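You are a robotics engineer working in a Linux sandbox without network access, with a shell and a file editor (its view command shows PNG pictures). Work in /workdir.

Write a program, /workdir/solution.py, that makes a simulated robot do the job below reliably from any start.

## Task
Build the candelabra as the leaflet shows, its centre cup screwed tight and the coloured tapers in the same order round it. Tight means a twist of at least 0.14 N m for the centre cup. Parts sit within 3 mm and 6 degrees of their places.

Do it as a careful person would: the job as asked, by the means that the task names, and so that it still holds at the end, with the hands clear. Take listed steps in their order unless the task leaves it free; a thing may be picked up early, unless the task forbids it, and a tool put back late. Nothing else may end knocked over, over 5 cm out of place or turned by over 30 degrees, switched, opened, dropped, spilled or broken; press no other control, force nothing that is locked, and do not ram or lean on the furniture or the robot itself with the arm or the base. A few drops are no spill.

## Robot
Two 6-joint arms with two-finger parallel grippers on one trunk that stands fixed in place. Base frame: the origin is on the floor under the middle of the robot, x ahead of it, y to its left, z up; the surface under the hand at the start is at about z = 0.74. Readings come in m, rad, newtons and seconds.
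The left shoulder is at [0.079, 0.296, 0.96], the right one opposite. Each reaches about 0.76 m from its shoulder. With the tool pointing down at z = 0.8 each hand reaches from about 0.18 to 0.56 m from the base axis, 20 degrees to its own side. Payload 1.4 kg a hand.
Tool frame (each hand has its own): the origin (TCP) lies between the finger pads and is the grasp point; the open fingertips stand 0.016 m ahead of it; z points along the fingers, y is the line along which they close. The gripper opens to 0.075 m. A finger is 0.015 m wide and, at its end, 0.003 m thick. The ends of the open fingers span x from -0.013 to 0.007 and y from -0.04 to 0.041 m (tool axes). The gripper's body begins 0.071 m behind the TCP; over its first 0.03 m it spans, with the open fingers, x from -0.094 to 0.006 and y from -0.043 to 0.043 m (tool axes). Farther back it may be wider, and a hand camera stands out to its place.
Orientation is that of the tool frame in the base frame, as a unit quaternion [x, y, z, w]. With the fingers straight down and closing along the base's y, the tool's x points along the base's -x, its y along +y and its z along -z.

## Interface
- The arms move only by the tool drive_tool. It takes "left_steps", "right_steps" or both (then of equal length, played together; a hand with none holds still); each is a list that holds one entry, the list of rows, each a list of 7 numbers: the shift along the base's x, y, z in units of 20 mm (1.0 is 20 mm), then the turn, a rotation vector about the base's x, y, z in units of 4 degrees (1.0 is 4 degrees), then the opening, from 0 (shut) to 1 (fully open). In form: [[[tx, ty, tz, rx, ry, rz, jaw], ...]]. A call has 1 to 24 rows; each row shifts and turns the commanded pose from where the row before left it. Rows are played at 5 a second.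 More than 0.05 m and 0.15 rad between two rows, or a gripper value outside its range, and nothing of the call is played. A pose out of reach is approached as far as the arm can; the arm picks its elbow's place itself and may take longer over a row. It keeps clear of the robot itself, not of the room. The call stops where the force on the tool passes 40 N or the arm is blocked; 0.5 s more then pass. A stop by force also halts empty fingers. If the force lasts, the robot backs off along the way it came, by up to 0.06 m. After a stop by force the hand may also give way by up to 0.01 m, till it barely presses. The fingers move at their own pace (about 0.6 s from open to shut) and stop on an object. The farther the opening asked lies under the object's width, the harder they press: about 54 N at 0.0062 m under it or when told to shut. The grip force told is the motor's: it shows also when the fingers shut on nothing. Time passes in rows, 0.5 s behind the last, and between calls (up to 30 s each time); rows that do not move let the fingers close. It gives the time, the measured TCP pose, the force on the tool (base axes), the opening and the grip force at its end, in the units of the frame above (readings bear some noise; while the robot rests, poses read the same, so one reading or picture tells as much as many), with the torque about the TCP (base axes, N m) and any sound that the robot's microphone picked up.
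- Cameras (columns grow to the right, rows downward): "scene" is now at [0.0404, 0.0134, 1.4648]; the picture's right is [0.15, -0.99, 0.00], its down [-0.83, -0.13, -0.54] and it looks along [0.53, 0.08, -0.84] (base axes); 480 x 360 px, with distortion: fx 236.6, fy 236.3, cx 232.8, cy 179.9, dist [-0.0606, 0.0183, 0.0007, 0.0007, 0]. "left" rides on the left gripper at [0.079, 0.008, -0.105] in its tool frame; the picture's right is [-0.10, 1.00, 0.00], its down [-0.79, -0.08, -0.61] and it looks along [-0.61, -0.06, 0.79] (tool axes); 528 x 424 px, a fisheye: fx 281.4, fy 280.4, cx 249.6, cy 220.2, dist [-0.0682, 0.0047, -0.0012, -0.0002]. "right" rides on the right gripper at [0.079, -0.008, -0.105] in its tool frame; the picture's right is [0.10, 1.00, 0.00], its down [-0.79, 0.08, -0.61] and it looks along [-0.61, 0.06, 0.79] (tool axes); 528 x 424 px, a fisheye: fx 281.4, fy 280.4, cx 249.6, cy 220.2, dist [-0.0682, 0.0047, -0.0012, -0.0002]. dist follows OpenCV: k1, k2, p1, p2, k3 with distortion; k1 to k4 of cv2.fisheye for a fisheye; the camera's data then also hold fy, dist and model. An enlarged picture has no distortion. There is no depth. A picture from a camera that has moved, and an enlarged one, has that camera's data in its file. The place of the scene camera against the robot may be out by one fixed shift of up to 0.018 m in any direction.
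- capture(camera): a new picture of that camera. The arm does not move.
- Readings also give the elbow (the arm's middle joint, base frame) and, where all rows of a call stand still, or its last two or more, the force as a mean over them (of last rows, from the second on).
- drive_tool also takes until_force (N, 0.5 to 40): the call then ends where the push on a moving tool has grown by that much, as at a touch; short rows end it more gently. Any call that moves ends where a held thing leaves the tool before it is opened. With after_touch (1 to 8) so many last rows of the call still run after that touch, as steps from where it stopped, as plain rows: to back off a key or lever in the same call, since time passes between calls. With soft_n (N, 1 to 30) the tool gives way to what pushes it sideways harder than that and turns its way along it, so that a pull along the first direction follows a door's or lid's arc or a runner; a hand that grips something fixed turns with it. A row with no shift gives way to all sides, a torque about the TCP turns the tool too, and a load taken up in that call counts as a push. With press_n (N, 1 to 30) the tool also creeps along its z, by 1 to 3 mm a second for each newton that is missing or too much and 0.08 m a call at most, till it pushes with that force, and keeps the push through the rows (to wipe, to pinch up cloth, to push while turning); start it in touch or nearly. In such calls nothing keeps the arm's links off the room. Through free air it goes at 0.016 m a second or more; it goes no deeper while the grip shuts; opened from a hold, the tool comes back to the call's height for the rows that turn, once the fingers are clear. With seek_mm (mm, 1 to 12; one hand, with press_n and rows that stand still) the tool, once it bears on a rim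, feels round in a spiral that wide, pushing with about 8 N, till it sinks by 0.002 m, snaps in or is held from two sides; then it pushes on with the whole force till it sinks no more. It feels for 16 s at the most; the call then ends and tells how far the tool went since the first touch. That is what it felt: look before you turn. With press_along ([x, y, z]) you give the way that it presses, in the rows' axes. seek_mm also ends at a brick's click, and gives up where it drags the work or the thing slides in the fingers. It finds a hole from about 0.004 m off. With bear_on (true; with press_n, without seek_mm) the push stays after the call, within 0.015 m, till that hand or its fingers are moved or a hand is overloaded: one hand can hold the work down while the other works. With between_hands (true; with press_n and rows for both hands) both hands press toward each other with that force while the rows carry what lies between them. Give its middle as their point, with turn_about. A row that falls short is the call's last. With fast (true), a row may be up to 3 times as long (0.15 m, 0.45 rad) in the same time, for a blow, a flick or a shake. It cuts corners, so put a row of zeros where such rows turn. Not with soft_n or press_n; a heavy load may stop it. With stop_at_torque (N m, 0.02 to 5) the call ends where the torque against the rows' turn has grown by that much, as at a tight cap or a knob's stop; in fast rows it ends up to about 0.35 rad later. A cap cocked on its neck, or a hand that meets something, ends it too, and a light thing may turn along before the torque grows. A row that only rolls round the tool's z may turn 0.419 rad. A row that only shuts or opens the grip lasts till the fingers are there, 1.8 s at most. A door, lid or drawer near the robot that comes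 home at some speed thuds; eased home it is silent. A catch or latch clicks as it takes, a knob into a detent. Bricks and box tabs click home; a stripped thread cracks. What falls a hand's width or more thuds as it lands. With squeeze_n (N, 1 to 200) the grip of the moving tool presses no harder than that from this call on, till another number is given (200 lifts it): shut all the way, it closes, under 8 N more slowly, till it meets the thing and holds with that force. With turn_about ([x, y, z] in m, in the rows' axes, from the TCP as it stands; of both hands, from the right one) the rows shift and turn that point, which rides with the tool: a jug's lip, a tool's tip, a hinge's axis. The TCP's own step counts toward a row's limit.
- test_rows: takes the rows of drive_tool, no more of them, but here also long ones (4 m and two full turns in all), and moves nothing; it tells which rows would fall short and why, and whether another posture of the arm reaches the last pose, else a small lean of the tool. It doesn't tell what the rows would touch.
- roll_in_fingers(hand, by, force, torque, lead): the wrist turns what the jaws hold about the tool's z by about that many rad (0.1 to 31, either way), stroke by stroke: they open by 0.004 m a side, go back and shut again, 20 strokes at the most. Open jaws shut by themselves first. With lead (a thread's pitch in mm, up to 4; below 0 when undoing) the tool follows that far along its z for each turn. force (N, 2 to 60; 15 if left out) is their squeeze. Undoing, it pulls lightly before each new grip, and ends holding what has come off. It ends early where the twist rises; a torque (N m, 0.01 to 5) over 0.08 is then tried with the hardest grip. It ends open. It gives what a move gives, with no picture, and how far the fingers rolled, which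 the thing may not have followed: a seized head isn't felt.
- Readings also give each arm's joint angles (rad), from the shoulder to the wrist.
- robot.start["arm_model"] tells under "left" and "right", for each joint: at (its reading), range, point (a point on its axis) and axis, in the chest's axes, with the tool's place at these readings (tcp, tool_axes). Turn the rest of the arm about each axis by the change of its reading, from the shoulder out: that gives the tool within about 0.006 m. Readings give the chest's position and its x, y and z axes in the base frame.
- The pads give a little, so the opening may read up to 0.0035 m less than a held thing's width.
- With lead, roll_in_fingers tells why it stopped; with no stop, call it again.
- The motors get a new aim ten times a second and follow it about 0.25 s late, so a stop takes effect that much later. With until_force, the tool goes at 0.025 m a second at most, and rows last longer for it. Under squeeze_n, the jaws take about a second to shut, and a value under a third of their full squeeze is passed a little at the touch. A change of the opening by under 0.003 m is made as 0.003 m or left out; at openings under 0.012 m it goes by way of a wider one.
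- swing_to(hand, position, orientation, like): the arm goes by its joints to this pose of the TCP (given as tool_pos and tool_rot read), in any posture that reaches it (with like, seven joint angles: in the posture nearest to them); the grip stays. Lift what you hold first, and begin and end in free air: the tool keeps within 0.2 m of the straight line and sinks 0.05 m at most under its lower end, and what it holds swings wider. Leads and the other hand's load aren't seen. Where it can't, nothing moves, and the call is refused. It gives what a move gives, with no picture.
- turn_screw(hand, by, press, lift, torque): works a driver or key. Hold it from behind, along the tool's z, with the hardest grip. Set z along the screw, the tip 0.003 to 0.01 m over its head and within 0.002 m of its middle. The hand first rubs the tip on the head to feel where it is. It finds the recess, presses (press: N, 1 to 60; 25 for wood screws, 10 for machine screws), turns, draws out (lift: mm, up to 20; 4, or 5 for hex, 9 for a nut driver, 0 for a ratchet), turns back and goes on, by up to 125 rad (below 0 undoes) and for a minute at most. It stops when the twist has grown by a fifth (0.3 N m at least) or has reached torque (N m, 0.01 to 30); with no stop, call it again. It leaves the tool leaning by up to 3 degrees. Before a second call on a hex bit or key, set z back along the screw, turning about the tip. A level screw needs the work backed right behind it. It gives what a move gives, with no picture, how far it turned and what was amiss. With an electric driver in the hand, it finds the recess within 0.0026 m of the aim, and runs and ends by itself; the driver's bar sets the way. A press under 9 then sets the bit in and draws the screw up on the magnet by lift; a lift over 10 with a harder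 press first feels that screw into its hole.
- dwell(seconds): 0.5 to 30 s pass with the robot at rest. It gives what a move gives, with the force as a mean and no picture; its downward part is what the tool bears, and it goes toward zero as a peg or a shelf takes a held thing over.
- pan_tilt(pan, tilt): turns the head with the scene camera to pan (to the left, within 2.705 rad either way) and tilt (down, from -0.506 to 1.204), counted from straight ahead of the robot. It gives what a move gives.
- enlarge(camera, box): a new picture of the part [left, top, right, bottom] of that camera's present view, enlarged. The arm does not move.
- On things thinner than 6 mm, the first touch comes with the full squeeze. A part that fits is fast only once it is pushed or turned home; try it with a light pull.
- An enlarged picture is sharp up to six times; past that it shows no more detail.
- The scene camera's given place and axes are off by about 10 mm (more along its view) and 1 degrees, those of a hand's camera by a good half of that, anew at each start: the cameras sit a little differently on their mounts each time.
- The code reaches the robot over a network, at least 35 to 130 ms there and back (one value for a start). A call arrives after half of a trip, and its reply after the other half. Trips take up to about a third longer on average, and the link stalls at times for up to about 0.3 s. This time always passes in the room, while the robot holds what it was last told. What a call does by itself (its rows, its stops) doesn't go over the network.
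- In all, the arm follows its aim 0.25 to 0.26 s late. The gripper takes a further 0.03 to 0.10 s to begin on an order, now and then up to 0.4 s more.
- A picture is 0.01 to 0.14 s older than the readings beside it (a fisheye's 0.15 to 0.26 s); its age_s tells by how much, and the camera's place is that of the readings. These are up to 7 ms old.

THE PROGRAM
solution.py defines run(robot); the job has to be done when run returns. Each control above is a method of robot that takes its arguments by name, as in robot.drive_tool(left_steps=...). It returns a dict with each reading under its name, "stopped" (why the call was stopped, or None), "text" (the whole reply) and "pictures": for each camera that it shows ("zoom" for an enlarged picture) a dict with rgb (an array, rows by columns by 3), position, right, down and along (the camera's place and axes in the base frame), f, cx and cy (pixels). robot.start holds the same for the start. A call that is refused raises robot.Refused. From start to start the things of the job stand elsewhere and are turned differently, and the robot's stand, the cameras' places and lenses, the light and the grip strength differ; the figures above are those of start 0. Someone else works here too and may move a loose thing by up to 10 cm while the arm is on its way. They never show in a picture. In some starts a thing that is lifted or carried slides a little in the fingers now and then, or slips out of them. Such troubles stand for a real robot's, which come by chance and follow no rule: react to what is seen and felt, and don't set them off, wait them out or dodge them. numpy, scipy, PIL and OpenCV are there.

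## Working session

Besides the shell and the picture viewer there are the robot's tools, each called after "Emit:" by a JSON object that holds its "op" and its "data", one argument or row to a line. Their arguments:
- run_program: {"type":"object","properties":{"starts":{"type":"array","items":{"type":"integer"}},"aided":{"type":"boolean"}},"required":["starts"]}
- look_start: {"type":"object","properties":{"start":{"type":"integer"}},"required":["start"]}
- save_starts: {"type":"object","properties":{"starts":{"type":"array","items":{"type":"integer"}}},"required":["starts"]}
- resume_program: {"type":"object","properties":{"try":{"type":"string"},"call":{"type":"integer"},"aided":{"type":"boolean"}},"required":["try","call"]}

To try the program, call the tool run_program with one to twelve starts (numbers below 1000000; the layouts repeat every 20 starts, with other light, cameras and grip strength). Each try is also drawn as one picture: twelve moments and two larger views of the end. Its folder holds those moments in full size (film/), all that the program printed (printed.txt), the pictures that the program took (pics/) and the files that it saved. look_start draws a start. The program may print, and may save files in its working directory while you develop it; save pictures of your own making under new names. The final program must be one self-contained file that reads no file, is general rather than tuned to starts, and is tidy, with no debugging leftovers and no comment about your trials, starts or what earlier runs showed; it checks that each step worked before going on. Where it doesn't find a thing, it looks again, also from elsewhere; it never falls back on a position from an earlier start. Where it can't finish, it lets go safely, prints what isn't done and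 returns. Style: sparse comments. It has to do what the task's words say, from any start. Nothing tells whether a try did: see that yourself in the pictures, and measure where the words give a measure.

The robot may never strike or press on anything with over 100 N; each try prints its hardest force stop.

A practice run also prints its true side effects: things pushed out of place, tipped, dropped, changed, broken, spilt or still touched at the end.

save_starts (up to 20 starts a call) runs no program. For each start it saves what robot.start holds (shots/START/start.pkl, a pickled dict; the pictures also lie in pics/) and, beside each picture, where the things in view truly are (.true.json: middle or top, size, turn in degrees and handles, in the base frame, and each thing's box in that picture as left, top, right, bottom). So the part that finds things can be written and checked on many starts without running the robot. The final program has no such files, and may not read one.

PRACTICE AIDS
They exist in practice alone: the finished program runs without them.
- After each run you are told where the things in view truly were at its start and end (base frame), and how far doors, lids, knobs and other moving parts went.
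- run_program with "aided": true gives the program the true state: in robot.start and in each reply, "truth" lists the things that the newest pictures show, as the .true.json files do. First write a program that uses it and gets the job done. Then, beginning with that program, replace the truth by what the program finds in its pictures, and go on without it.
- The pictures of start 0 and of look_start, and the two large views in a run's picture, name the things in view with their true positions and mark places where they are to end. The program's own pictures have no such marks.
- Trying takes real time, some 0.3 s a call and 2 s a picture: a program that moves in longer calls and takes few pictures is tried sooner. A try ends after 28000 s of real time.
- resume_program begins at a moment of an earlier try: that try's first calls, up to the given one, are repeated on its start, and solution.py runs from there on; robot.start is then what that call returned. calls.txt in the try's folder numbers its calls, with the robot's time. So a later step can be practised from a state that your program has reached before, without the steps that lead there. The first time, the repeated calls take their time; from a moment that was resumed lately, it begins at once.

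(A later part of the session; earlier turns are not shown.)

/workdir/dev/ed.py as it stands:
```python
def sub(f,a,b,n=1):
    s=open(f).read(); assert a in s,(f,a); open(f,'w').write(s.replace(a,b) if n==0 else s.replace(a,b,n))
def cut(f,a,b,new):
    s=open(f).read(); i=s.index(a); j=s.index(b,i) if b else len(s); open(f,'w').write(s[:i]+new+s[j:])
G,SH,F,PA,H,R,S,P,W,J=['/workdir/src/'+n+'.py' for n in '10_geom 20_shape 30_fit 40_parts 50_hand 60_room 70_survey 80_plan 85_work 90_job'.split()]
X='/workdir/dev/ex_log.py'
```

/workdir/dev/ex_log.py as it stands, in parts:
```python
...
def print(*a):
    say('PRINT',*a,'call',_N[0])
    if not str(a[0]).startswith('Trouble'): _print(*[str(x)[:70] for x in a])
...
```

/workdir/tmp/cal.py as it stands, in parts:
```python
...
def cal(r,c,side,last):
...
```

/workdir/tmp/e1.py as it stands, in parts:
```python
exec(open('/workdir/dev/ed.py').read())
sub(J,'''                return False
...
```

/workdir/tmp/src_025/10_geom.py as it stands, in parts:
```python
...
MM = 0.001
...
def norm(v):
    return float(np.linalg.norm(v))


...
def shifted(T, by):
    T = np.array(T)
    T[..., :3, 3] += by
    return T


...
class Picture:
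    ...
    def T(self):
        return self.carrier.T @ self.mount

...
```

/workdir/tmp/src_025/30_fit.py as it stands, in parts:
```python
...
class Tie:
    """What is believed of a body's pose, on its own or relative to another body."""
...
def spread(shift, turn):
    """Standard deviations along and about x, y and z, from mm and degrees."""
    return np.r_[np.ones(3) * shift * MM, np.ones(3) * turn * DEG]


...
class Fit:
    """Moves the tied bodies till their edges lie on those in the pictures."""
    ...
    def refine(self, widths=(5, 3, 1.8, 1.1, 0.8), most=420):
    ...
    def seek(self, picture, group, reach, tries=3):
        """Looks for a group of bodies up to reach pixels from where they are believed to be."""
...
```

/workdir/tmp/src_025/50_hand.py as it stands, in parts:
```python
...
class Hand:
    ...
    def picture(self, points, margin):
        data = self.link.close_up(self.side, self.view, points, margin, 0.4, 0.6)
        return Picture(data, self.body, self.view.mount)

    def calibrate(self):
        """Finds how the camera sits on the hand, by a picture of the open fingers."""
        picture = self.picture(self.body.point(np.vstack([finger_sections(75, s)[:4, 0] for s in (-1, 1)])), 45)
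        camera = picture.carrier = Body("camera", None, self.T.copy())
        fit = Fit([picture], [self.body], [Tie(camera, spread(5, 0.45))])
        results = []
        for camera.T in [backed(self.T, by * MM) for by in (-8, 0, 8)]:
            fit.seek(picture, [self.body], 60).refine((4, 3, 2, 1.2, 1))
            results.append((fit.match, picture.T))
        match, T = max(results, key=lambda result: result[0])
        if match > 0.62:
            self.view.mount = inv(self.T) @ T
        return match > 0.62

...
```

View /workdir/tmp/a.png

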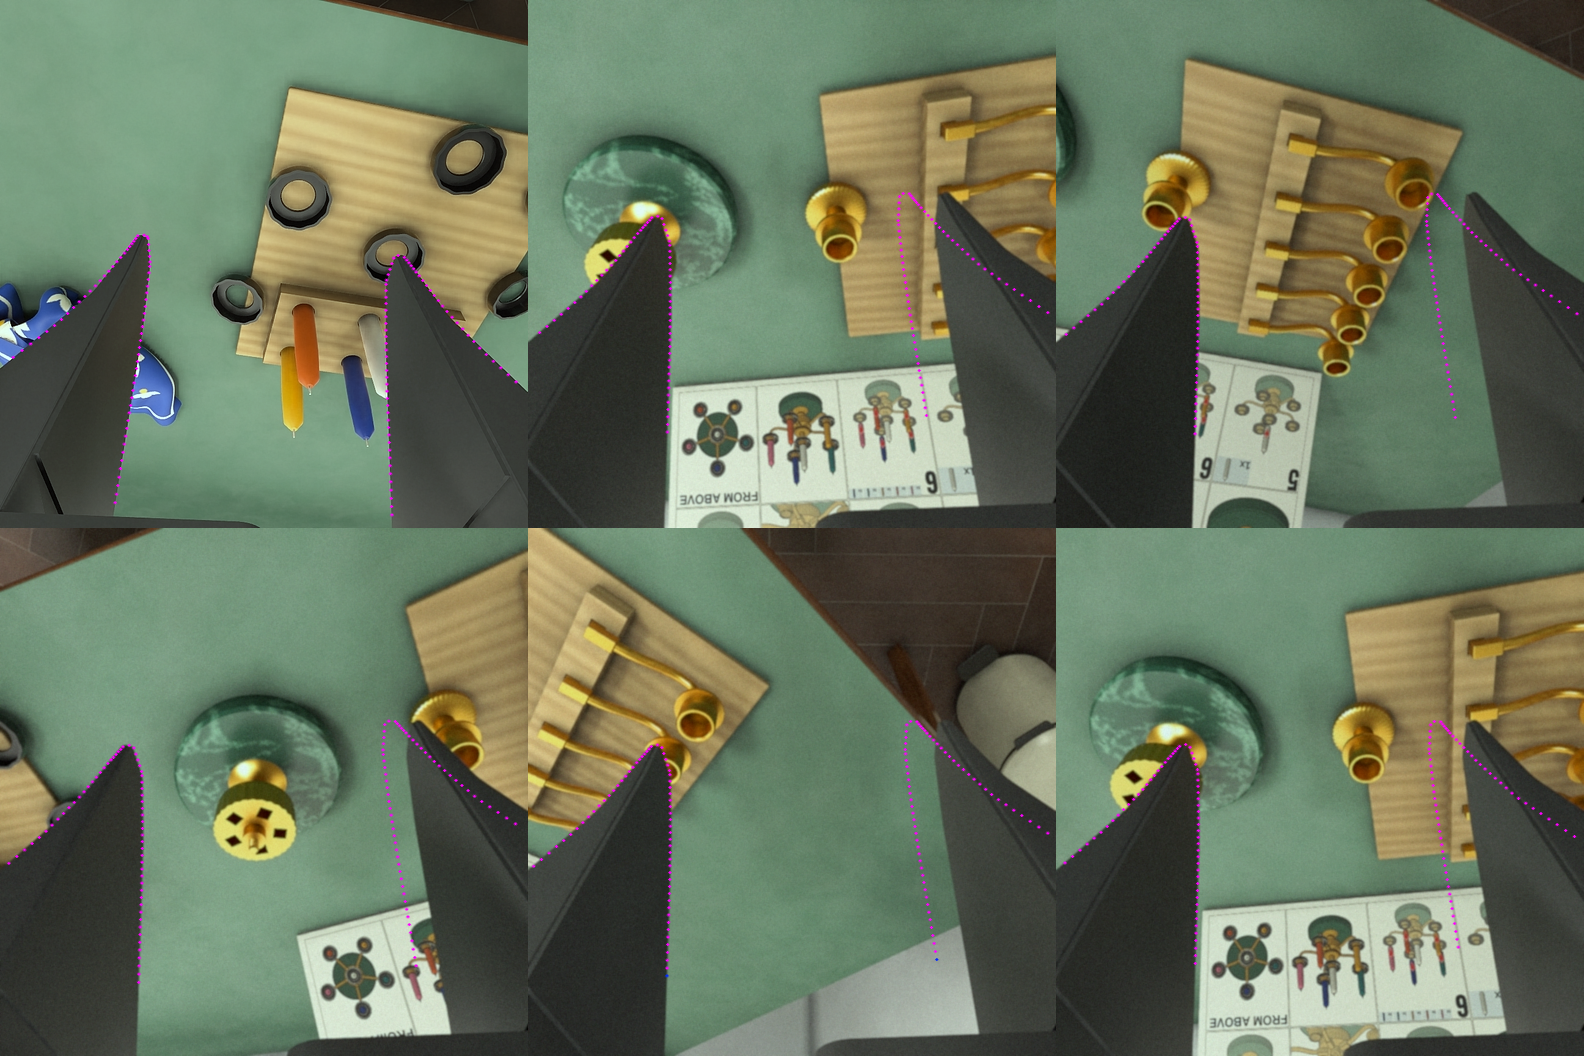

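```bash
cd /workdir && cat > tmp/e.py <<'EOF'
exec(open('/workdir/dev/ed.py').read())
cut(H,'''        fit = Fit([picture], [self.body], [Tie(camera, spread(5, 0.45))])''','''        match, T = max(results''','''        along, results = picture.T[:3, 2], []
        for camera.T in [shifted(self.T, by * MM * along) for by in range(-35, 36, 7)]:
            fit = Fit([picture], [self.body], [Tie(camera, spread(5, 0.45))])
            fit.seek(picture, [self.body], 90).refine((4, 3, 2, 1.2, 1))
            results.append((fit.match, picture.T))
''')
EOF
python3 tmp/e.py; time python3 tmp/cal.py 025 024 019 018; python3 - <<'EOF'
import pickle,numpy as np
np.set_printoptions(precision=1,suppress=True,linewidth=200)
o=pickle.load(open('/workdir/tmp/cal.pkl','rb'))
d={}
for x in o:
    if x[3]: d.setdefault((x[0],x[2]),[]).append(x[6])
A=np.array([v[0] for v in d.values()]); print(len(A),'std',A.std(0),'mean',A.mean(0),'max',abs(A).max(0))
for k,v in d.items():
    if len(v)>1 or np.linalg.norm(v[0][:3])>13: print(k,np.array(v).mean(0),np.array(v).std(0),len(v))
EOF
```

```text
[0.73 0.75 0.75 0.75 0.76 0.76 0.76 0.76 0.77 0.78 0.78 0.78 0.79 0.79 0.79 0.79 0.79 0.79 0.79 0.79 0.79 0.8  0.8  0.8  0.8  0.8  0.8  0.8  0.8  0.8  0.8  0.81 0.81
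 0.81 0.81 0.81 0.81 0.81 0.81 0.81 0.82 0.82 0.82 0.82 0.82 0.82 0.82 0.82 0.82 0.82 0.82 0.82 0.82 0.82 0.82 0.82 0.82 0.82 0.82 0.82 0.82 0.82 0.82 0.82 0.83 0.83
 0.83 0.83 0.83 0.83 0.83 0.83 0.83 0.84 0.84 0.84 0.84 0.84 0.84 0.84 0.84 0.84 0.84 0.84 0.84 0.84 0.84 0.84 0.84 0.85 0.85 0.85 0.85 0.85 0.85 0.85 0.85 0.85 0.85
 0.85 0.85 0.86 0.86 0.86 0.86 0.86 0.86 0.86 0.86 0.86]
96 std [5.3 3.7 6.2 0.3 0.3 0.3] mean [-1.7 -0.4  1.1 -0.1  0.2  0. ] max [15.7  9.2 16.3  0.8  0.7  0.6]
('019_start55', 'left') [-9.1 -2.  16.4 -0.2  0.4  0.3] [0.1 0.  0.1 0.  0.1 0. ] 2
('019_start61', 'left') [-11.9  -4.1   9.8  -0.    0.1   0.2] [0. 0. 0. 0. 0. 0.] 1
('024_start62', 'left') [-6.7  7.4  9.1 -0.8 -0.3  0.3] [0. 0. 0. 0. 0. 0.] 1
('024_start63', 'right') [-15.7  -3.6  16.    0.5  -0.2  -0.1] [0.  0.1 0.1 0.  0.  0. ] 3
('024_start69', 'left') [-5.9  1.2 13.4  0.2  0.   0.2] [0. 0. 0. 0. 0. 0.] 1
('024_start74', 'left') [-9.9  2.  14.1 -0.5 -0.1  0.1] [0. 0. 0. 0. 0. 0.] 1
('025_start75', 'right') [-12.3  -5.1  15.8   0.3  -0.   -0. ] [0.1 0.1 0.1 0.  0.  0.1] 5
('025_start80', 'left') [-15.3  -3.   15.8   0.2   0.    0.1] [0.1 0.1 0.2 0.  0.1 0. ] 8
('025_start86', 'right') [-7.2  6.6  8.9  0.   0.  -0.4] [0. 0. 0. 0. 0. 0.] 1
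real	1m12.846s
user	2m10.655s
sys	0m3.380s
```

```bash
cd /workdir && sed -n 5,48p runs/025_start78/log.txt | cut -c1-170 | grep -v route; echo ======; sed -n '/#586 /,/#628 /p' runs/025_start75/log.txt | cut -c1-170| grep -v route;  echo ....; sed -n '/#758 /,/#790 /p' runs/025_start75/log.txt | cut -c1-170| grep -v route
```

```text
   #6 drive_tool t=9.4 r n=11 F=[0.2 -0.1 -0.3] w=75.0  
   #7 pan_tilt t=10.5 l n=0 F=[0.7 -1.8 0.4] w=75.0  
   #8 capture t=0.0 l n=0 F=[] w=0.0  
PRINT Trouble: the foot is not in sight. call 15
SURVEY call 21 found 19 members 0 foot [0.568 -0.052 0.740] 9  3s ['yellow', 'orange', 'pink', 'blue', 'teal']
>> slide_foot foot   call 21
>> take foot  call 21
   #22 drive_tool t=27.1 r n=21 F=[2.0 0.6 1.7] w=75.0  
LOOK #23 ok foot moved [5.6 -2.6 -5.6] [-1.0 -0.1 -2.0] fo0.73/327 bo0.00/0 te0.00/0 pi0.00/0 di0.00/0 0.2s
   #24 drive_tool t=28.8 r n=4 F=[-2.6 -0.9 -0.1] w=75.0  
LOOK #25 ok foot moved [0.2 -1.9 -0.0] [-0.1 -0.0 0.2] fo0.73/328 bo0.00/0 te0.00/0 pi0.00/0 di0.00/0 0.1s
   #26 drive_tool t=30.5 r n=4 F=[-1.7 -1.1 0.4] w=75.0  
   #27 drive_tool t=31.6 r n=2 F=[-2.1 -0.5 0.3] w=75.0  
   #28 drive_tool t=32.6 r n=2 F=[-0.7 -0.8 -0.1] w=75.0  
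   #29 drive_tool t=34.1 r n=1 F=[-1.5 -0.8 0.9] w=63.6  
   #30 drive_tool t=38.6 r n=19 F=[5.2 -3.8 4.5] w=63.8  
   #31 drive_tool t=39.4 r n=1 F=[-0.7 -1.8 0.3] w=63.8  
   #32 drive_tool t=40.4 r n=1 F=[-0.1 -0.2 0.8] w=74.8  
   #33 drive_tool t=42.1 r n=5 F=[1.2 -0.4 -1.2] w=74.8  
LOOK #34 ok foot moved [-0.9 0.6 -3.3] [-0.2 -0.3 0.6] fo0.67/337 bo0.72/175 bo0.00/0 ce0.78/224 di0.00/0 0.5s
   #35 drive_tool t=54.3 r n=22 F=[0.9 1.1 0.1] w=74.8  
>> slide_foot foot   call 35
>> take foot  call 35
   #36 drive_tool t=59.5 l n=21 F=[1.3 -0.8 0.4] w=75.0  
LOOK #37 LOST foot moved [0.0 0.0 0.0] [0.0 0.0 0.0] fo0.27/336 bo0.78/79 bo0.00/0 ce0.14/14 ar0.00/0 1.2s
PRINT Trouble: the foot is not where it was expected. call 37
   #38 drive_tool t=66.0 l n=20 F=[0.2 -1.0 -0.2] w=75.0  
   #39 pan_tilt t=67.5 l n=0 F=[1.2 1.0 1.0] w=75.0  
   #40 capture t=0.0 l n=0 F=[] w=0.0  
SURVEY call 49 found 19 members 0 foot [0.432 0.034 0.740] 98  5s ['yellow', 'orange', 'pink', 'blue', 'teal']
>> slide_foot foot   call 49
>> take foot  call 49
   #50 drive_tool t=84.7 l n=24 F=[-3.2 0.3 -2.2] w=75.0  
   #51 drive_tool t=86.2 l n=4 F=[-2.6 1.6 -0.3] w=75.0  
LOOK #52 ok foot moved [-11.1 2.4 6.2] [-0.9 1.1 1.2] fo0.73/350 bo0.00/0 bo0.81/139 ce0.00/0 di0.77/150 0.6s
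   #53 drive_tool t=88.5 l n=5 F=[0.5 1.4 1.2] w=75.0  
LOOK #54 ok foot moved [-0.5 0.1 0.2] [-0.1 0.1 -0.1] fo0.74/327 bo0.00/0 bo0.80/192 di0.82/150 di0.72/30 0.3s
   #55 drive_tool t=90.3 l n=4 F=[0.0 0.3 0.5] w=75.0  
======
   #586 drive_tool t=842.4 r n=16 F=[0.2 0.3 0.6] w=41.9  
LOOK #587 ok orange moved [-1.5 -0.3 -0.4] [-0.7 -3.9 1.3] or0.78/144 bo0.70/223 ye0.57/28 bl0.85/85 te0.00/0 0.3s
   #588 drive_tool t=844.3 r n=4 F=[-0.8 -0.2 -0.3] w=41.9  
LOOK #589 ok orange moved [0.0 0.3 1.0] [1.0 8.1 -1.2] or0.81/143 bo0.69/227 ye0.09/4 bl0.86/77 te0.00/0 0.3s
   #590 drive_tool t=846.2 r n=5 F=[-1.7 0.5 0.1] w=41.9  
   #591 drive_tool t=847.2 r n=2 F=[-1.8 -0.5 0.6] w=41.9  
   #592 drive_tool t=849.0 r n=1 F=[-1.2 -0.5 -0.3] w=20.1  
   #593 drive_tool t=850.8 r n=6 F=[-0.7 0.4 -1.3] w=20.1  
LOOK #594 ok orange moved [0.2 0.5 1.3] [-0.2 -2.8 0.3] held [0.2 0.5 1.3] [-0.2 -2.8 0.3] or0.84/147 bo0.71/172 ye0.00/0 bl0.85/146 te0.00/0 0.3s
>> mount orange call 594
   #595 drive_tool t=856.2 r n=19 F=[0.2 0.1 -1.1] w=20.1  
LOOK #596 ok arm moved [-3.1 -0.7 2.3] [-1.0 0.9 1.2] held [-0.3 -0.0 1.3] [-0.3 -2.6 0.2] ar0.75/180 or0.81/115 di0.72/223 ar0.82/130 ar0.00/0 0.5s
PRINT Trouble: the right hand can't reach there. call 596
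   #597 drive_tool t=862.6 r n=24 F=[1.9 -0.3 0.6] w=20.1  
   #598 drive_tool t=863.6 r n=2 F=[-0.1 1.4 -0.2] w=20.1  
SURVEY call 604 found 19 members 13 foot [0.352 0.069 0.740] -48  4s ['yellow', 'orange', 'pink', 'blue', 'teal']
LOOK #605 ok orange moved [-0.0 -0.2 0.1] [0.3 0.2 -0.2] held [-0.0 -0.2 0.1] [0.3 0.2 -0.2] or0.73/149 bo0.81/61 ar0.00/0 fo0.00/0 0.1s
>> mount orange call 605
   #606 drive_tool t=873.8 r n=24 F=[-3.5 -2.0 -1.5] w=20.1  
   #607 drive_tool t=874.6 r n=1 F=[-2.2 -1.4 -0.8] w=20.1  
LOOK #608 ok arm moved [-0.9 -0.9 -0.9] [-2.4 3.7 0.6] held [0.3 -0.4 -0.3] [0.2 0.3 -0.2] ar0.71/175 or0.83/126 di0.68/209 ar0.74/126 ar0.00/0 0.4s
PRINT Trouble: the right hand can't reach there. call 608
   #609 drive_tool t=880.7 r n=24 F=[0.9 -1.4 -0.6] w=20.1  
   #610 drive_tool t=881.5 r n=1 F=[1.3 -0.5 -0.3] w=20.1  
SURVEY call 616 found 19 members 13 foot [0.352 0.069 0.740] -48  4s ['yellow', 'orange', 'pink', 'blue', 'teal']
LOOK #617 ok orange moved [-0.1 0.1 -0.2] [-0.0 0.4 0.0] held [-0.1 0.1 -0.2] [-0.0 0.4 0.0] or0.73/150 bo0.81/56 ar0.00/0 di0.00/0 0.1s
>> lay_down  call 617
   #618 drive_tool t=900.7 r n=18 F=[0.0 0.9 0.7] w=20.1  
LOOK #619 ok orange moved [-0.0 -0.0 -0.2] [0.1 0.2 -0.1] held [-0.0 -0.0 -0.2] [0.1 0.2 -0.1] or0.83/150 bo0.77/120 ar0.34/7 ar0.66/79 di0.27/4 0.3s
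   #620 drive_tool t=903.0 r n=6 F=[-1.1 -1.0 2.0] w=20.1  
   #621 drive_tool t=903.7 r n=1 F=[-0.3 -0.3 0.4] w=20.1  
   #622 drive_tool t=904.7 r n=1 F=[0.5 0.1 -0.2] w=41.9  
   #623 drive_tool t=906.3 r n=5 F=[0.8 0.2 0.1] w=41.9  
   #624 drive_tool t=911.7 r n=18 F=[-0.2 1.0 -1.8] w=41.9  
   #625 pan_tilt t=912.9 l n=0 F=[-0.5 0.4 0.0] w=73.3  
   #626 capture t=0.0 l n=0 F=[] w=0.0  
SURVEY call 632 found 18 members 13 foot [0.351 0.066 0.739] -48  6s ['yellow', 'orange', 'pink', 'blue', 'teal']
   next_move right pink at [0.534 -0.214 0.748] tilt 1 lean 45 -> [0.340 0.174 0.853]
>> take pink  call 632
   #633 drive_tool t=928.4 r n=18 F=[0.3 0.3 1.3] w=41.9  
LOOK #634 ok pink moved [-0.6 0.8 1.3] [0.5 -1.1 0.5] pi0.81/97 bo0.78/93 te0.82/151 bl0.86/145 ye0.00/0 0.3s
   #635 drive_tool t=930.2 r n=4 F=[-2.0 -0.5 1.0] w=41.9  
LOOK #636 ok pink moved [-0.3 -0.1 2.1] [0.6 1.1 -0.4] pi0.70/83 bo0.75/90 te0.81/149 bl0.82/149 ye0.00/0 0.2s
   #637 drive_tool t=931.9 r n=4 F=[-2.2 -0.7 0.3] w=41.9  
   #638 drive_tool t=932.9 r n=2 F=[-1.1 -0.7 -0.3] w=41.9  
   #639 drive_tool t=933.9 r n=2 F=[-1.0 -0.1 1.0] w=41.9  
   #640 drive_tool t=935.9 r n=1 F=[-1.4 0.1 1.0] w=19.5  
   #641 drive_tool t=937.7 r n=6 F=[-0.2 -0.5 -1.7] w=19.5  
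LOOK #642 ok pink moved [-1.0 -1.0 2.1] [0.5 -1.2 -0.5] held [-1.0 -1.0 2.1] [0.5 -1.2 -0.5] pi0.80/94 bo0.79/61 te0.82/112 bl0.84/143 ye0.00/0 0.2s
>> mount pink call 642
   #643 drive_tool t=942.2 r n=17 F=[-0.5 -2.2 -0.7] w=19.5  
LOOK #644 ok arm moved [-1.9 -1.2 0.6] [0.7 1.3 -0.5] held [1.9 0.3 -1.1] [-0.2 0.7 0.2] ar0.83/159 pi0.80/155 di0.71/213 bo0.70/275 ar0.00/0 0.3s
   #645 drive_tool t=944.0 r n=4 F=[0.5 -0.2 0.0] w=19.5  
   #646 drive_tool t=945.0 r n=2 F=[0.3 0.9 0.5] w=19.5  
   #647 drive_tool t=946.0 r n=2 F=[0.4 0.8 0.5] w=19.5  
   #648 drive_tool t=947.0 r n=2 F=[0.3 -0.6 -0.3] w=19.5  
   above True [-0.4 0.1 0.4] ar0.64/88 pi0.87/33
LOOK #649 ok arm moved [0.4 -0.2 2.2] [0.1 -0.1 -0.4] held [0.1 -0.1 -0.1] [-0.0 0.1 0.0] ar0.72/198 pi0.83/190 di0.66/342 bo0.70/390 ar0.26/7 1.0s
   lower to 22.0: [-1.7 -1.7 21.1] [0.2 0.6 -0.2]
   #651 drive_tool t=949.1 r n=2 F=[-0.6 -1.6 0.2] w=19.5  
   #652 drive_tool t=950.1 r n=2 F=[0.4 -0.7 -0.1] w=19.5  
   #653 drive_tool t=951.1 r n=2 F=[0.7 0.6 -0.7] w=19.5  
   above True [-0.8 0.3 0.5] ar0.67/88 pi0.88/32
LOOK #654 ok arm moved [-1.0 1.3 -0.5] [-0.1 0.2 0.2] held [-0.1 0.2 0.0] [-0.0 -0.1 0.0] ar0.71/192 pi0.81/193 di0.67/372 bo0.66/395 ar0.00/0 0.9s
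   lower to 22.0: [-1.3 -1.7 19.0] [0.2 0.1 0.1]
   #656 drive_tool t=953.1 r n=2 F=[0.0 -1.0 -1.5] w=19.5  
   #657 drive_tool t=954.1 r n=2 F=[0.7 1.0 -0.3] w=19.5  
   above True [-0.4 0.1 0.3] ar0.66/98 pi0.89/30
LOOK #658 ok arm moved [0.3 0.0 0.2] [-0.3 -0.4 0.0] held [0.1 -0.1 -0.1] [0.0 0.1 -0.0] ar0.72/208 pi0.82/190 di0.69/369 bo0.67/395 ar0.00/0 0.9s
   lower to 22.0: [0.1 -0.8 21.6] [0.2 0.2 -0.4]
   #660 drive_tool t=956.6 r n=4 F=[0.7 1.6 -0.2] w=19.5  
   above True [0.0 -0.1 -0.2] ar0.63/91 pi0.91/22
LOOK #661 ok arm moved [0.4 -0.0 -0.7] [0.0 0.1 0.1] held [-0.0 0.1 0.1] [-0.1 -0.3 0.1] ar0.72/198 pi0.80/184 di0.66/356 bo0.66/389 ar0.00/0 0.9s
   lower to 11.0: [2.2 0.6 16.7] [0.6 -0.6 -0.7]
   #663 drive_tool t=963.1 r n=24 F=[1.4 2.7 0.5] w=19.5  
   above True [-0.2 0.1 0.1] ar0.62/91 pi0.89/22
LOOK #664 ok arm moved [-0.3 -1.9 0.1] [0.2 -0.1 -0.1] held [-0.1 0.0 0.0] [-0.0 -0.1 0.0] ar0.71/200 pi0.81/184 di0.66/351 bo0.66/382 ar0.44/9 0.9s
   wiggle to 12.0: [3.1 2.5 17.6] [0.8 -0.6 0.0] C
   #666 drive_tool t=965.3 r n=3 F=[0.7 2.5 -1.0] w=19.5  
   #667 drive_tool t=966.5 r n=3 F=[1.9 2.1 1.2] w=19.5  
   #668 drive_tool t=967.5 r n=2 F=[0.6 2.0 1.1] w=19.5  
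   above True [0.4 -0.3 -0.4] ar0.67/79 pi0.89/16
LOOK #669 ok arm moved [0.6 0.2 2.3] [-1.1 -1.5 -0.2] held [0.0 -0.0 0.0] [0.0 -0.0 -0.0] ar0.73/189 pi0.81/177 di0.65/343 bo0.65/386 ar0.00/0 0.8s
   lower to 22.0: [-0.4 -0.8 20.7] [-0.6 0.4 -0.7]
   #671 drive_tool t=969.8 r n=3 F=[0.9 2.0 1.5] w=19.5  
   above True [-1.7 1.4 0.1] ar0.59/67
LOOK #672 ok arm moved [-1.0 -0.2 -1.0] [0.8 1.4 0.4] held [2.4 -0.5 -2.4] [0.2 2.2 -0.2] ar0.68/174 pi0.82/127 di0.65/323 bo0.70/385 ar0.02/5 1.0s
   lower to 11.0: [-3.4 -0.8 15.0] [-0.5 0.7 0.0]
   #674 drive_tool t=972.5 r n=5 F=[0.3 1.1 0.4] w=19.5  
   above True [-3.3 2.6 0.4] ar0.45/56 pi0.28/18
LOOK #675 ok arm moved [-0.2 1.7 -0.7] [0.5 0.4 0.1] held [4.1 -0.8 -5.2] [0.4 4.3 -0.5] ar0.65/147 pi0.63/154 di0.68/262 bo0.69/371 ar0.06/7 1.0s
   lower to -4.0: [-9.1 -1.4 1.1] [-0.7 3.9 0.3]
   #677 drive_tool t=974.5 r n=1 F=[1.0 -0.2 -0.6] w=19.5  
   #678 drive_tool t=975.4 r n=1 F=[0.3 -0.9 -0.4] w=41.6  
   #679 drive_tool t=977.0 r n=5 F=[1.2 1.4 1.0] w=41.6  
   above True [0.0 -0.0 0.0] 
LOOK #680 ok pink moved [-4.2 2.0 7.2] [-1.3 -4.7 -0.1] pi0.82/142 ar0.69/168 di0.66/279 wh0.00/0 bo0.66/383 0.7s
   mount RESULT pink ok [-0.1 -0.2 -1.7 -0.4 0.3 0.0]
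   next_move right yellow at [0.536 -0.349 0.748] tilt 0 lean 30 -> [0.426 -0.015 0.855]
>> take yellow  call 681
   #682 drive_tool t=984.3 r n=23 F=[1.7 -0.8 1.5] w=41.6  
LOOK #683 ok yellow moved [1.2 3.6 1.1] [-0.2 0.2 -0.4] ye0.82/151 bo0.80/94 bl0.83/149 te0.00/0 ar0.00/0 0.2s
   #684 drive_tool t=986.2 r n=5 F=[-2.0 -0.2 -0.3] w=41.6  
LOOK #685 ok yellow moved [-0.3 -0.2 2.0] [0.1 -0.8 0.1] ye0.80/143 bo0.78/97 bl0.84/119 te0.00/0 ar0.00/0 0.2s
   #686 drive_tool t=987.9 r n=4 F=[-1.1 0.3 1.6] w=41.6  
   #687 drive_tool t=989.9 r n=1 F=[-0.7 -0.5 0.1] w=20.1  
   #688 drive_tool t=991.6 r n=6 F=[-0.3 -0.1 -1.7] w=20.1  
LOOK #689 ok yellow moved [0.1 -0.6 0.0] [0.4 0.5 -0.3] held [0.1 -0.6 0.0] [0.4 0.5 -0.3] ye0.83/155 bo0.80/79 bl0.84/144 te0.00/0 ar0.00/0 0.2s
>> mount yellow call 689
   #690 drive_tool t=996.0 r n=15 F=[2.3 1.1 0.5] w=20.1  
LOOK #691 ok arm moved [1.0 1.4 0.0] [-0.7 1.4 1.4] held [-0.4 -0.0 0.5] [0.0 0.4 -0.0] ar0.67/177 ye0.84/133 di0.73/232 ar0.51/11 ar0.81/159 0.7s
   #692 drive_tool t=998.1 r n=4 F=[1.1 0.0 -0.1] w=20.1  
   #693 drive_tool t=999.1 r n=2 F=[1.1 1.2 -0.9] w=20.1  
   #694 drive_tool t=1000.1 r n=2 F=[1.3 1.3 0.9] w=20.1  
   above True [0.2 0.2 0.0] ar0.77/104 ye0.86/96
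LOOK #695 ok arm moved [-0.2 -0.8 0.2] [0.3 -0.4 0.0] held [-0.0 -0.0 -0.0] [0.0 0.0 -0.0] ar0.68/230 ye0.83/247 di0.72/413 ar0.80/157 ar0.42/6 1.0s
   lower to 22.0: [0.3 1.0 21.4] [-0.1 -0.3 0.3]
   #697 drive_tool t=1002.7 r n=4 F=[0.7 0.3 0.2] w=19.8  
   above True [0.6 1.0 0.4] ar0.74/95 ye0.84/58
LOOK #698 ok arm moved [-0.1 0.8 0.9] [-0.0 -0.2 0.2] held [0.6 0.0 -0.4] [0.0 0.7 -0.0] ar0.67/214 ye0.83/170 di0.74/411 ar0.78/156 ar0.00/0 1.1s
   lower to 11.0: [-0.6 0.3 13.7] [-0.2 0.5 0.5]
   #700 drive_tool t=1005.6 r n=5 F=[0.6 0.4 0.2] w=19.8  
   above True [0.2 -0.0 0.4] ar0.80/86 ye0.84/36
LOOK #701 ok arm moved [0.0 0.3 0.6] [-0.3 -0.2 0.2] held [1.6 -0.2 -1.1] [0.2 2.0 -0.1] ar0.69/211 ye0.80/127 di0.70/384 ar0.00/0 ar0.77/147 1.1s
   lower to -4.0: [-2.5 -0.4 -0.6] [-0.6 2.2 0.5]
   #703 drive_tool t=1007.6 r n=1 F=[1.2 2.2 1.2] w=19.8  
   #704 drive_tool t=1008.6 r n=1 F=[-0.4 0.0 0.1] w=41.9  
   #705 drive_tool t=1010.2 r n=5 F=[-0.5 -0.1 -0.7] w=41.9  
   above True [-0.0 0.0 0.0] ye0.80/38
LOOK #706 ok yellow moved [-0.7 1.7 1.5] [0.4 -2.1 0.3] ye0.82/181 ar0.68/214 di0.73/405 wh0.82/71 ar0.00/0 0.9s
   mount RESULT yellow ok [0.0 -0.1 -2.5 -0.3 0.1 0.0]
   next_move right blue at [0.535 -0.280 0.748] tilt 0 lean 30 -> [0.246 0.089 0.855]
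>> take blue  call 707
   #708 drive_tool t=1016.0 r n=12 F=[-0.9 -0.7 0.9] w=41.9  
LOOK #709 ok blue moved [0.7 -0.4 1.0] [0.3 0.1 0.1] bl0.82/150 bo0.77/81 te0.78/52 ye0.00/0 ar0.00/0 0.2s
   #710 drive_tool t=1017.8 r n=5 F=[0.5 0.3 0.6] w=41.9  
LOOK #711 ok blue moved [-2.4 0.7 2.2] [0.1 -0.8 0.5] bl0.82/145 bo0.74/99 te0.76/40 ar0.00/0 di0.00/0 0.2s
   #712 drive_tool t=1019.5 r n=4 F=[-2.1 -0.3 -0.6] w=41.9  
   #713 drive_tool t=1020.5 r n=2 F=[-2.0 -0.4 0.1] w=41.9  
   #714 drive_tool t=1022.5 r n=1 F=[-0.8 -0.2 0.8] w=20.1  
   #715 drive_tool t=1024.3 r n=6 F=[-0.2 0.1 -1.7] w=20.1  
LOOK #716 ok blue moved [2.5 1.1 -0.6] [-0.9 1.0 0.6] held [2.5 1.1 -0.6] [-0.9 1.0 0.6] bl0.80/158 bo0.75/94 te0.00/0 di0.00/0 ar0.00/0 0.2s
>> mount blue call 716
   #717 drive_tool t=1030.7 r n=20 F=[-1.6 -1.2 -0.9] w=20.1  
LOOK #718 ok arm moved [-3.6 -0.2 1.2] [0.4 -0.9 -0.9] held [-0.1 0.1 0.2] [-0.1 -0.1 0.0] ar0.72/156 bl0.83/135 di0.69/196 ar0.46/36 ar0.73/108 0.5s
   #719 drive_tool t=1032.7 r n=4 F=[1.1 1.5 -0.1] w=20.1  
   #720 drive_tool t=1033.7 r n=2 F=[1.5 1.4 0.5] w=20.1  
   #721 drive_tool t=1034.7 r n=2 F=[0.4 1.3 0.0] w=20.1  
   above True [-0.5 0.4 0.9] ar0.87/29 bl0.77/16
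LOOK #722 ok arm moved [-0.2 -0.2 0.9] [0.8 -0.5 -0.2] held [-0.1 -0.2 0.1] [0.2 -0.0 -0.1] ar0.75/152 bl0.82/173 di0.64/330 ar0.51/11 ar0.75/120 0.9s
   lower to 22.0: [-0.2 -0.7 23.4] [0.9 0.1 -0.2]
   #724 drive_tool t=1037.2 r n=4 F=[1.0 1.3 -0.2] w=20.1  
   above True [-0.5 1.0 0.2] ar0.90/16
LOOK #725 ok arm moved [-0.5 0.3 -0.5] [-0.6 1.6 0.2] held [2.8 -0.4 -1.9] [0.3 2.9 -0.2] ar0.73/120 bl0.79/132 di0.60/316 ar0.76/120 ar0.02/11 0.9s
   lower to 11.0: [-4.5 -0.2 13.4] [-0.3 1.2 -0.4]
   #727 drive_tool t=1039.9 r n=5 F=[1.2 -0.4 1.3] w=20.1  
   above True [0.0 -0.1 -0.0] 
LOOK #728 ok arm moved [-0.1 0.5 0.5] [0.1 -0.3 0.3] held [0.8 -0.2 -0.7] [0.2 1.1 -0.1] ar0.69/113 bl0.79/102 di0.61/298 ar0.79/119 ar0.00/0 0.9s
   lower to -4.0: [-4.4 -0.2 -1.1] [0.0 3.1 -0.1]
   #730 drive_tool t=1041.8 r n=1 F=[0.7 -0.9 1.0] w=20.1  
   #731 drive_tool t=1042.9 r n=1 F=[0.4 -1.3 -0.5] w=41.9  
   #732 drive_tool t=1044.5 r n=5 F=[-1.4 -1.0 -1.2] w=41.9  
   above True [0.0 0.0 0.0] bl0.89/20
LOOK #733 ok blue moved [-2.0 -2.1 1.2] [-0.2 -2.8 -0.3] bl0.83/164 ar0.72/142 di0.62/348 wh0.00/0 ar0.00/0 1.0s
   mount RESULT blue ok [-0.3 0.2 -1.1 -1.7 0.2 0.0]
   next_move right teal at [0.474 -0.213 0.748] tilt 0 lean 30 -> [0.299 -0.026 0.855]
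>> take teal  call 734
   #735 drive_tool t=1050.3 r n=17 F=[-1.2 -1.0 0.1] w=41.9  
LOOK #736 ok teal moved [0.9 -1.3 0.9] [0.3 -0.3 -0.0] te0.81/148 bo0.71/218 ye0.00/0 ar0.00/0 ar0.00/0 0.2s
   #737 drive_tool t=1051.9 r n=4 F=[-1.7 0.7 0.4] w=41.9  
LOOK #738 ok teal moved [-0.2 0.7 0.7] [-0.0 0.4 0.1] te0.82/146 bo0.71/223 ye0.00/0 ar0.00/0 ar0.00/0 0.2s
   #739 drive_tool t=1053.5 r n=4 F=[-1.6 0.1 0.3] w=41.9  
   #740 drive_tool t=1055.5 r n=1 F=[-0.9 1.0 0.9] w=20.1  
   #741 drive_tool t=1057.4 r n=6 F=[0.9 0.4 -1.1] w=20.1  
LOOK #742 ok teal moved [-0.9 0.2 -0.0] [-0.2 -0.0 0.1] held [-0.9 0.2 -0.0] [-0.2 -0.0 0.1] te0.82/159 bo0.74/194 ye0.00/0 ar0.00/0 ar0.00/0 0.2s
>> mount teal call 742
   #743 drive_tool t=1061.0 r n=12 F=[1.4 -0.4 0.8] w=20.1  
LOOK #744 ok arm moved [-1.5 1.5 -1.5] [0.1 -1.9 -0.5] held [-0.1 -0.3 0.4] [0.2 0.5 -0.2] ar0.78/93 te0.81/143 di0.66/204 ar0.75/117 ar0.65/133 0.5s
   #745 drive_tool t=1063.0 r n=4 F=[1.1 1.7 0.6] w=20.1  
   #746 drive_tool t=1064.0 r n=2 F=[0.2 1.6 0.2] w=20.1  
   #747 drive_tool t=1065.0 r n=2 F=[1.2 1.4 0.4] w=20.1  
   above True [-0.4 0.1 0.1] ar0.69/107 te0.84/54
LOOK #748 ok arm moved [0.5 0.3 -0.2] [-0.7 -0.2 0.4] held [-0.2 -0.1 0.0] [0.1 0.1 -0.1] ar0.70/171 te0.81/207 di0.62/385 ar0.72/136 ar0.70/153 1.3s
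   lower to 22.0: [1.3 -0.3 22.3] [-1.0 0.3 0.2]
   #750 drive_tool t=1067.4 r n=2 F=[0.8 0.4 -0.2] w=20.1  
   #751 drive_tool t=1068.4 r n=2 F=[1.5 0.7 -0.3] w=20.1  
   above True [-0.3 0.1 0.1] ar0.69/103 te0.80/55
LOOK #752 ok arm moved [0.3 -0.2 0.0] [-0.0 0.1 0.1] held [0.0 -0.1 -0.0] [0.1 0.2 -0.0] ar0.70/163 te0.80/207 di0.63/386 ar0.70/147 ar0.72/130 1.3s
   lower to 22.0: [0.7 0.7 20.9] [-0.7 0.3 -0.2]
   #754 drive_tool t=1071.1 r n=3 F=[-0.6 0.7 -0.9] w=20.1  
   above True [-2.3 -0.1 0.2] ar0.77/97 te0.82/42
LOOK #755 ok arm moved [-0.6 -0.3 1.1] [0.3 -0.2 -0.2] held [0.2 -0.0 -0.2] [0.1 0.3 -0.0] ar0.74/147 te0.78/162 di0.62/382 ar0.72/148 ar0.74/138 1.4s
   lower to 11.0: [-0.8 -0.4 14.6] [-0.5 0.5 0.0]
   #757 drive_tool t=1074.3 r n=5 F=[-1.3 -1.2 3.3] w=20.1  
   above True [-3.1 -0.5 0.6] ar0.76/84 te0.82/12
LOOK #758 ok arm moved [0.0 0.3 -1.0] [-0.3 -0.4 0.2] held [0.1 -0.1 -0.1] [0.1 0.5 -0.0] ar0.72/139 te0.75/110 di0.61/358 ar0.73/147 ar0.72/136 1.3s
   lower to -4.0: [0.6 -0.0 -1.2] [-0.6 2.4 0.2]
   #760 drive_tool t=1076.5 r n=1 F=[0.1 0.8 -0.4] w=20.1  
   #761 drive_tool t=1077.5 r n=1 F=[-0.7 -0.7 0.1] w=41.9  
   #762 drive_tool t=1079.1 r n=5 F=[0.1 0.2 -0.9] w=41.9  
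   above True [0.0 0.0 0.0] te0.83/74
LOOK #763 ok teal moved [0.5 -0.6 1.0] [0.0 -1.4 0.2] te0.80/216 ar0.71/157 di0.64/398 wh0.62/106 ar0.77/127 1.2s
   mount RESULT teal ok [0.2 0.5 -2.8 -0.7 0.3 -0.0]
PRINT Trouble: no orange was found. call 764
   #765 drive_tool t=1085.9 r n=22 F=[-0.3 1.5 -0.4] w=41.9  
   #766 pan_tilt t=1087.1 l n=0 F=[-0.4 0.3 -0.2] w=73.3  
   #767 capture t=0.0 l n=0 F=[] w=0.0  
SURVEY call 773 found 18 members 17 foot [0.352 0.069 0.739] -49  5s ['yellow', 'orange', 'pink', 'blue', 'teal']
   #774 drive_tool t=1096.4 l n=17 F=[-1.7 -0.3 0.1] w=73.3  
   scan False
   #776 drive_tool t=1101.4 l n=17 F=[1.3 0.1 1.1] w=73.3  
   #777 drive_tool t=1105.0 r n=14 F=[-0.5 0.6 -0.3] w=41.9  
   scan True
   next_move left orange at [0.364 -0.099 0.741] tilt 4 lean 30 -> [0.453 0.113 0.851]
   #779 drive_tool t=1109.7 r n=14 F=[0.2 -0.8 -0.1] w=41.9  
>> take orange  call 779
   #780 drive_tool t=1122.3 l n=24 F=[-1.1 -0.7 0.3] w=42.2  
   #781 drive_tool t=1123.9 l n=5 F=[-0.6 1.1 -0.3] w=42.2  
LOOK #782 ok orange moved [-0.5 -1.8 -2.2] [2.4 -2.9 -1.8] or0.82/204 bo0.50/211 ar0.00/0 ar0.79/73 di0.00/0 0.5s
   #783 drive_tool t=1125.8 l n=4 F=[1.3 -2.4 0.5] w=42.2  
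LOOK #784 ok orange moved [-0.8 -0.3 -0.0] [0.6 -0.6 0.5] or0.82/199 bo0.62/213 ar0.76/55 ar0.00/0 di0.53/15 0.4s
   #785 drive_tool t=1127.7 l n=4 F=[0.6 -1.2 0.4] w=42.2  
   #786 drive_tool t=1128.7 l n=2 F=[-0.3 0.0 0.8] w=42.2  
   #787 drive_tool t=1130.7 l n=1 F=[-0.6 -0.7 2.1] w=20.1  
   #788 drive_tool t=1132.5 l n=6 F=[0.2 0.3 -1.8] w=20.1  
LOOK #789 ok orange moved [0.6 -0.4 -1.1] [0.3 1.6 -0.2] held [0.6 -0.4 -1.1] [0.3 1.6 -0.2] or0.86/146 bo0.60/277 ar0.65/143 ar0.00/0 ye0.75/29 0.3s
>> mount orange call 789
   #790 drive_tool t=1144.2 l n=22 F=[2.4 -1.0 0.9] w=20.1  
LOOK #791 ok arm moved [2.4 0.3 0.0] [1.0 0.7 -1.9] held [0.1 0.0 -0.1] [-0.1 0.0 0.1] ar0.69/176 or0.86/125 di0.77/233 ar0.83/117 ar0.53/52 0.5s
   #792 drive_tool t=1146.3 l n=5 F=[0.0 -0.3 0.1] w=20.1  
   #793 drive_tool t=1147.3 l n=2 F=[-1.3 -0.6 -0.5] w=20.1  
   #794 drive_tool t=1148.3 l n=2 F=[0.2 0.8 0.8] w=20.1  
   #795 drive_tool t=1149.4 l n=2 F=[1.7 -0.7 -0.4] w=19.8  
   above True [0.1 -0.0 0.3] ar0.80/79 or0.86/90
LOOK #796 ok arm moved [-0.1 -0.3 0.5] [0.2 0.3 0.0] held [0.0 0.1 0.1] [-0.0 0.1 0.0] ar0.69/209 or0.84/234 di0.74/403 ar0.45/54 ar0.82/123 1.0s
   lower to 22.0: [0.1 1.0 21.9] [0.1 -0.6 0.4]
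   #798 drive_tool t=1151.9 l n=4 F=[1.4 -0.1 0.4] w=19.8  
   above True [0.1 -1.2 0.1] ar0.57/64 or0.81/62
LOOK #799 ok arm moved [-0.0 0.1 0.5] [-0.1 -0.3 0.0] held [-0.2 -0.0 0.1] [-0.0 0.1 -0.0] ar0.59/185 or0.82/177 di0.75/396 ar0.43/50 ar0.81/125 1.0s
   lower to 11.0: [0.5 -0.5 14.9] [0.0 -0.6 -0.1]
   #801 drive_tool t=1154.7 l n=5 F=[-2.5 0.4 0.9] w=19.8  
   above True [0.0 -0.9 0.6] ar0.62/67 or0.84/31
LOOK #802 ok arm moved [0.2 -0.5 0.7] [0.7 -0.3 -0.3] held [0.5 0.1 -0.4] [-0.1 0.8 0.0] ar0.62/193 or0.82/121 di0.74/396 ar0.30/26 ar0.82/128 1.0s
   lower to -4.0: [-1.0 -0.1 -0.2] [0.2 1.3 -0.7]
   #804 drive_tool t=1156.7 l n=1 F=[-0.2 -0.1 0.2] w=19.8  
   #805 drive_tool t=1157.7 l n=1 F=[0.2 -1.3 -0.5] w=41.9  
   #806 drive_tool t=1159.3 l n=5 F=[0.1 -0.6 -0.6] w=41.9  
   above True [0.0 -0.0 0.0] or0.87/151
LOOK #807 ok orange moved [0.6 0.5 1.4] [-1.5 -0.9 -0.2] or0.84/293 ar0.64/191 di0.74/408 wh0.81/112 ar0.82/124 0.9s
   mount RESULT orange ok [0.3 0.1 -1.4 0.6 -0.7 0.1]
   #809 drive_tool t=1165.5 l n=22 F=[0.6 0.2 0.2] w=41.9  
SURVEY call 815 found 19 members 18 foot [0.352 0.069 0.740] -48  4s ['yellow', 'orange', 'pink', 'blue', 'teal']
PRINT The candelabra is built. call 815
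real 3004.2234120368958
....
LOOK #758 ok arm moved [0.0 0.3 -1.0] [-0.3 -0.4 0.2] held [0.1 -0.1 -0.1] [0.1 0.5 -0.0] ar0.72/139 te0.75/110 di0.61/358 ar0.73/147 ar0.72/136 1.3s
   lower to -4.0: [0.6 -0.0 -1.2] [-0.6 2.4 0.2]
   #760 drive_tool t=1076.5 r n=1 F=[0.1 0.8 -0.4] w=20.1  
   #761 drive_tool t=1077.5 r n=1 F=[-0.7 -0.7 0.1] w=41.9  
   #762 drive_tool t=1079.1 r n=5 F=[0.1 0.2 -0.9] w=41.9  
   above True [0.0 0.0 0.0] te0.83/74
LOOK #763 ok teal moved [0.5 -0.6 1.0] [0.0 -1.4 0.2] te0.80/216 ar0.71/157 di0.64/398 wh0.62/106 ar0.77/127 1.2s
   mount RESULT teal ok [0.2 0.5 -2.8 -0.7 0.3 -0.0]
PRINT Trouble: no orange was found. call 764
   #765 drive_tool t=1085.9 r n=22 F=[-0.3 1.5 -0.4] w=41.9  
   #766 pan_tilt t=1087.1 l n=0 F=[-0.4 0.3 -0.2] w=73.3  
   #767 capture t=0.0 l n=0 F=[] w=0.0  
SURVEY call 773 found 18 members 17 foot [0.352 0.069 0.739] -49  5s ['yellow', 'orange', 'pink', 'blue', 'teal']
   #774 drive_tool t=1096.4 l n=17 F=[-1.7 -0.3 0.1] w=73.3  
   scan False
   #776 drive_tool t=1101.4 l n=17 F=[1.3 0.1 1.1] w=73.3  
   #777 drive_tool t=1105.0 r n=14 F=[-0.5 0.6 -0.3] w=41.9  
   scan True
   next_move left orange at [0.364 -0.099 0.741] tilt 4 lean 30 -> [0.453 0.113 0.851]
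   #779 drive_tool t=1109.7 r n=14 F=[0.2 -0.8 -0.1] w=41.9  
>> take orange  call 779
   #780 drive_tool t=1122.3 l n=24 F=[-1.1 -0.7 0.3] w=42.2  
   #781 drive_tool t=1123.9 l n=5 F=[-0.6 1.1 -0.3] w=42.2  
LOOK #782 ok orange moved [-0.5 -1.8 -2.2] [2.4 -2.9 -1.8] or0.82/204 bo0.50/211 ar0.00/0 ar0.79/73 di0.00/0 0.5s
   #783 drive_tool t=1125.8 l n=4 F=[1.3 -2.4 0.5] w=42.2  
LOOK #784 ok orange moved [-0.8 -0.3 -0.0] [0.6 -0.6 0.5] or0.82/199 bo0.62/213 ar0.76/55 ar0.00/0 di0.53/15 0.4s
   #785 drive_tool t=1127.7 l n=4 F=[0.6 -1.2 0.4] w=42.2  
   #786 drive_tool t=1128.7 l n=2 F=[-0.3 0.0 0.8] w=42.2  
   #787 drive_tool t=1130.7 l n=1 F=[-0.6 -0.7 2.1] w=20.1  
   #788 drive_tool t=1132.5 l n=6 F=[0.2 0.3 -1.8] w=20.1  
LOOK #789 ok orange moved [0.6 -0.4 -1.1] [0.3 1.6 -0.2] held [0.6 -0.4 -1.1] [0.3 1.6 -0.2] or0.86/146 bo0.60/277 ar0.65/143 ar0.00/0 ye0.75/29 0.3s
>> mount orange call 789
   #790 drive_tool t=1144.2 l n=22 F=[2.4 -1.0 0.9] w=20.1  
```

```bash
cd /workdir && sed -n '/#650 /,/#672 /p' runs/025_start81/log.txt | cut -c1-250| grep -v route; echo =====;  sed -n '/#172 /,/#200 /p' runs/025_start82/log.txt | cut -c1-170| grep -v route | head -20
```

```text
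LOOK #650 ok dish moved [-2.3 -0.0 -0.9] [0.4 -0.8 -3.8] di0.82/485 ar0.79/316 ar0.75/255 ar0.74/42 ce0.73/299 1.0s
   mount RESULT dish ok [0.5 0.6 0.8 -0.5 -0.1 3.9]
   next_move right dish at [0.401 -0.237 0.748] tilt 0 lean 15 -> [0.299 0.018 0.852]
>> take dish  call 651
   #652 drive_tool t=935.0 r n=8 F=[-1.7 0.1 0.8] w=72.8  
LOOK #653 ok dish moved [-1.2 -0.8 2.2] [0.3 -0.3 0.3] di0.73/283 bo0.79/181 te0.00/0 wh0.00/0 ar0.00/0 0.2s
   #654 drive_tool t=936.6 r n=4 F=[-0.9 0.6 1.6] w=72.8  
LOOK #655 ok dish moved [-0.8 0.9 -0.4] [-0.0 -0.0 0.2] di0.67/289 bo0.69/136 te0.00/0 wh0.00/0 pi0.00/0 0.2s
   #656 drive_tool t=938.2 r n=4 F=[0.7 -0.2 -0.2] w=72.8  
   #657 drive_tool t=939.8 r n=1 F=[1.0 0.7 0.3] w=53.7  
   #658 drive_tool t=941.5 r n=6 F=[0.2 0.9 -0.2] w=29.2 stopped in row 5 (right hand): the held thing left the tool; the commanded pose is now the measured one 
PRINT Trouble: the right arm was stopped: stopped in row 5 (right hand): the held thing left the tool; the commanded pose is now the measured one. call 658
   #659 drive_tool t=942.3 r n=1 F=[-0.4 0.4 0.3] w=12.8  
   #660 drive_tool t=943.5 r n=1 F=[0.7 -0.1 -0.4] w=73.4  
   #661 drive_tool t=947.0 r n=14 F=[0.2 0.0 -0.8] w=73.4  
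SURVEY call 667 found 19 members 11 foot [0.407 0.024 0.739] -105  4s ['yellow', 'orange', 'pink', 'blue', 'teal']
   next_move right dish at [0.394 -0.240 0.748] tilt 0 lean 15 -> [0.299 0.018 0.852]
>> take dish  call 667
   #668 drive_tool t=954.7 r n=14 F=[0.0 -0.4 0.4] w=73.4  
LOOK #669 ok dish moved [-0.1 0.9 1.1] [-0.2 -0.3 0.1] di0.72/290 bo0.69/153 te0.00/0 wh0.00/0 ar0.00/0 0.2s
   #670 drive_tool t=956.3 r n=4 F=[-0.6 0.7 1.3] w=73.4  
LOOK #671 ok dish moved [-1.6 0.6 -0.1] [0.4 -0.2 0.2] di0.69/288 bo0.75/105 te0.00/0 wh0.00/0 ar0.00/0 0.2s
   #672 drive_tool t=957.9 r n=4 F=[-1.1 0.0 0.1] w=73.4  
=====
   #172 drive_tool t=232.9 l n=5 F=[0.2 0.1 -1.3] w=46.0  
   above True [-0.0 0.0 0.0] ar0.68/290
LOOK #173 ok arm moved [-0.3 -0.3 0.2] [0.4 -0.0 -0.6] ar0.74/593 ar0.80/245 ar0.69/403 fo0.74/470 ar0.79/265 1.0s
   mount RESULT arm ok [0.4 -0.2 0.1 -1.3 -0.4 0.1]
   next_move none
PRINT Trouble: no hand can take the arm. call 174
   #175 drive_tool t=243.4 l n=15 F=[1.0 -0.4 -1.2] w=46.0  
SURVEY call 181 found 19 members 4 foot [0.403 0.071 0.740] -24  6s ['yellow', 'orange', 'pink', 'blue', 'teal']
   next_move left arm at [0.633 0.339 0.757] tilt 44 lean 20 -> [0.401 0.051 0.827]
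>> take arm  call 181
   #182 drive_tool t=254.3 l n=14 F=[-2.5 -1.2 0.3] w=46.0  
LOOK #183 ok arm moved [0.7 0.4 1.6] [-1.1 0.5 -0.5] ar0.76/344 bo0.72/157 ce0.00/0 pi0.00/0 te0.00/0 0.2s
   #184 drive_tool t=256.2 l n=5 F=[-3.2 -2.0 0.3] w=46.0  
LOOK #185 ok arm moved [-1.0 -1.1 1.5] [0.7 -0.6 0.4] ar0.76/313 bo0.73/96 pi0.00/0 bl0.00/0 0.1s
   #186 drive_tool t=257.9 l n=4 F=[-2.9 -0.9 0.3] w=46.0  
   #187 drive_tool t=258.9 l n=2 F=[-3.5 -0.3 0.4] w=46.0  
   #188 drive_tool t=259.9 l n=2 F=[0.9 -0.4 0.9] w=46.0  
   #189 drive_tool t=261.4 l n=1 F=[-0.5 0.3 0.8] w=27.0  
   #190 drive_tool t=263.3 l n=6 F=[-0.9 -0.4 -1.7] w=27.0  
   #191 drive_tool t=264.5 l n=3 F=[-0.8 0.5 -0.8] w=27.0  
```

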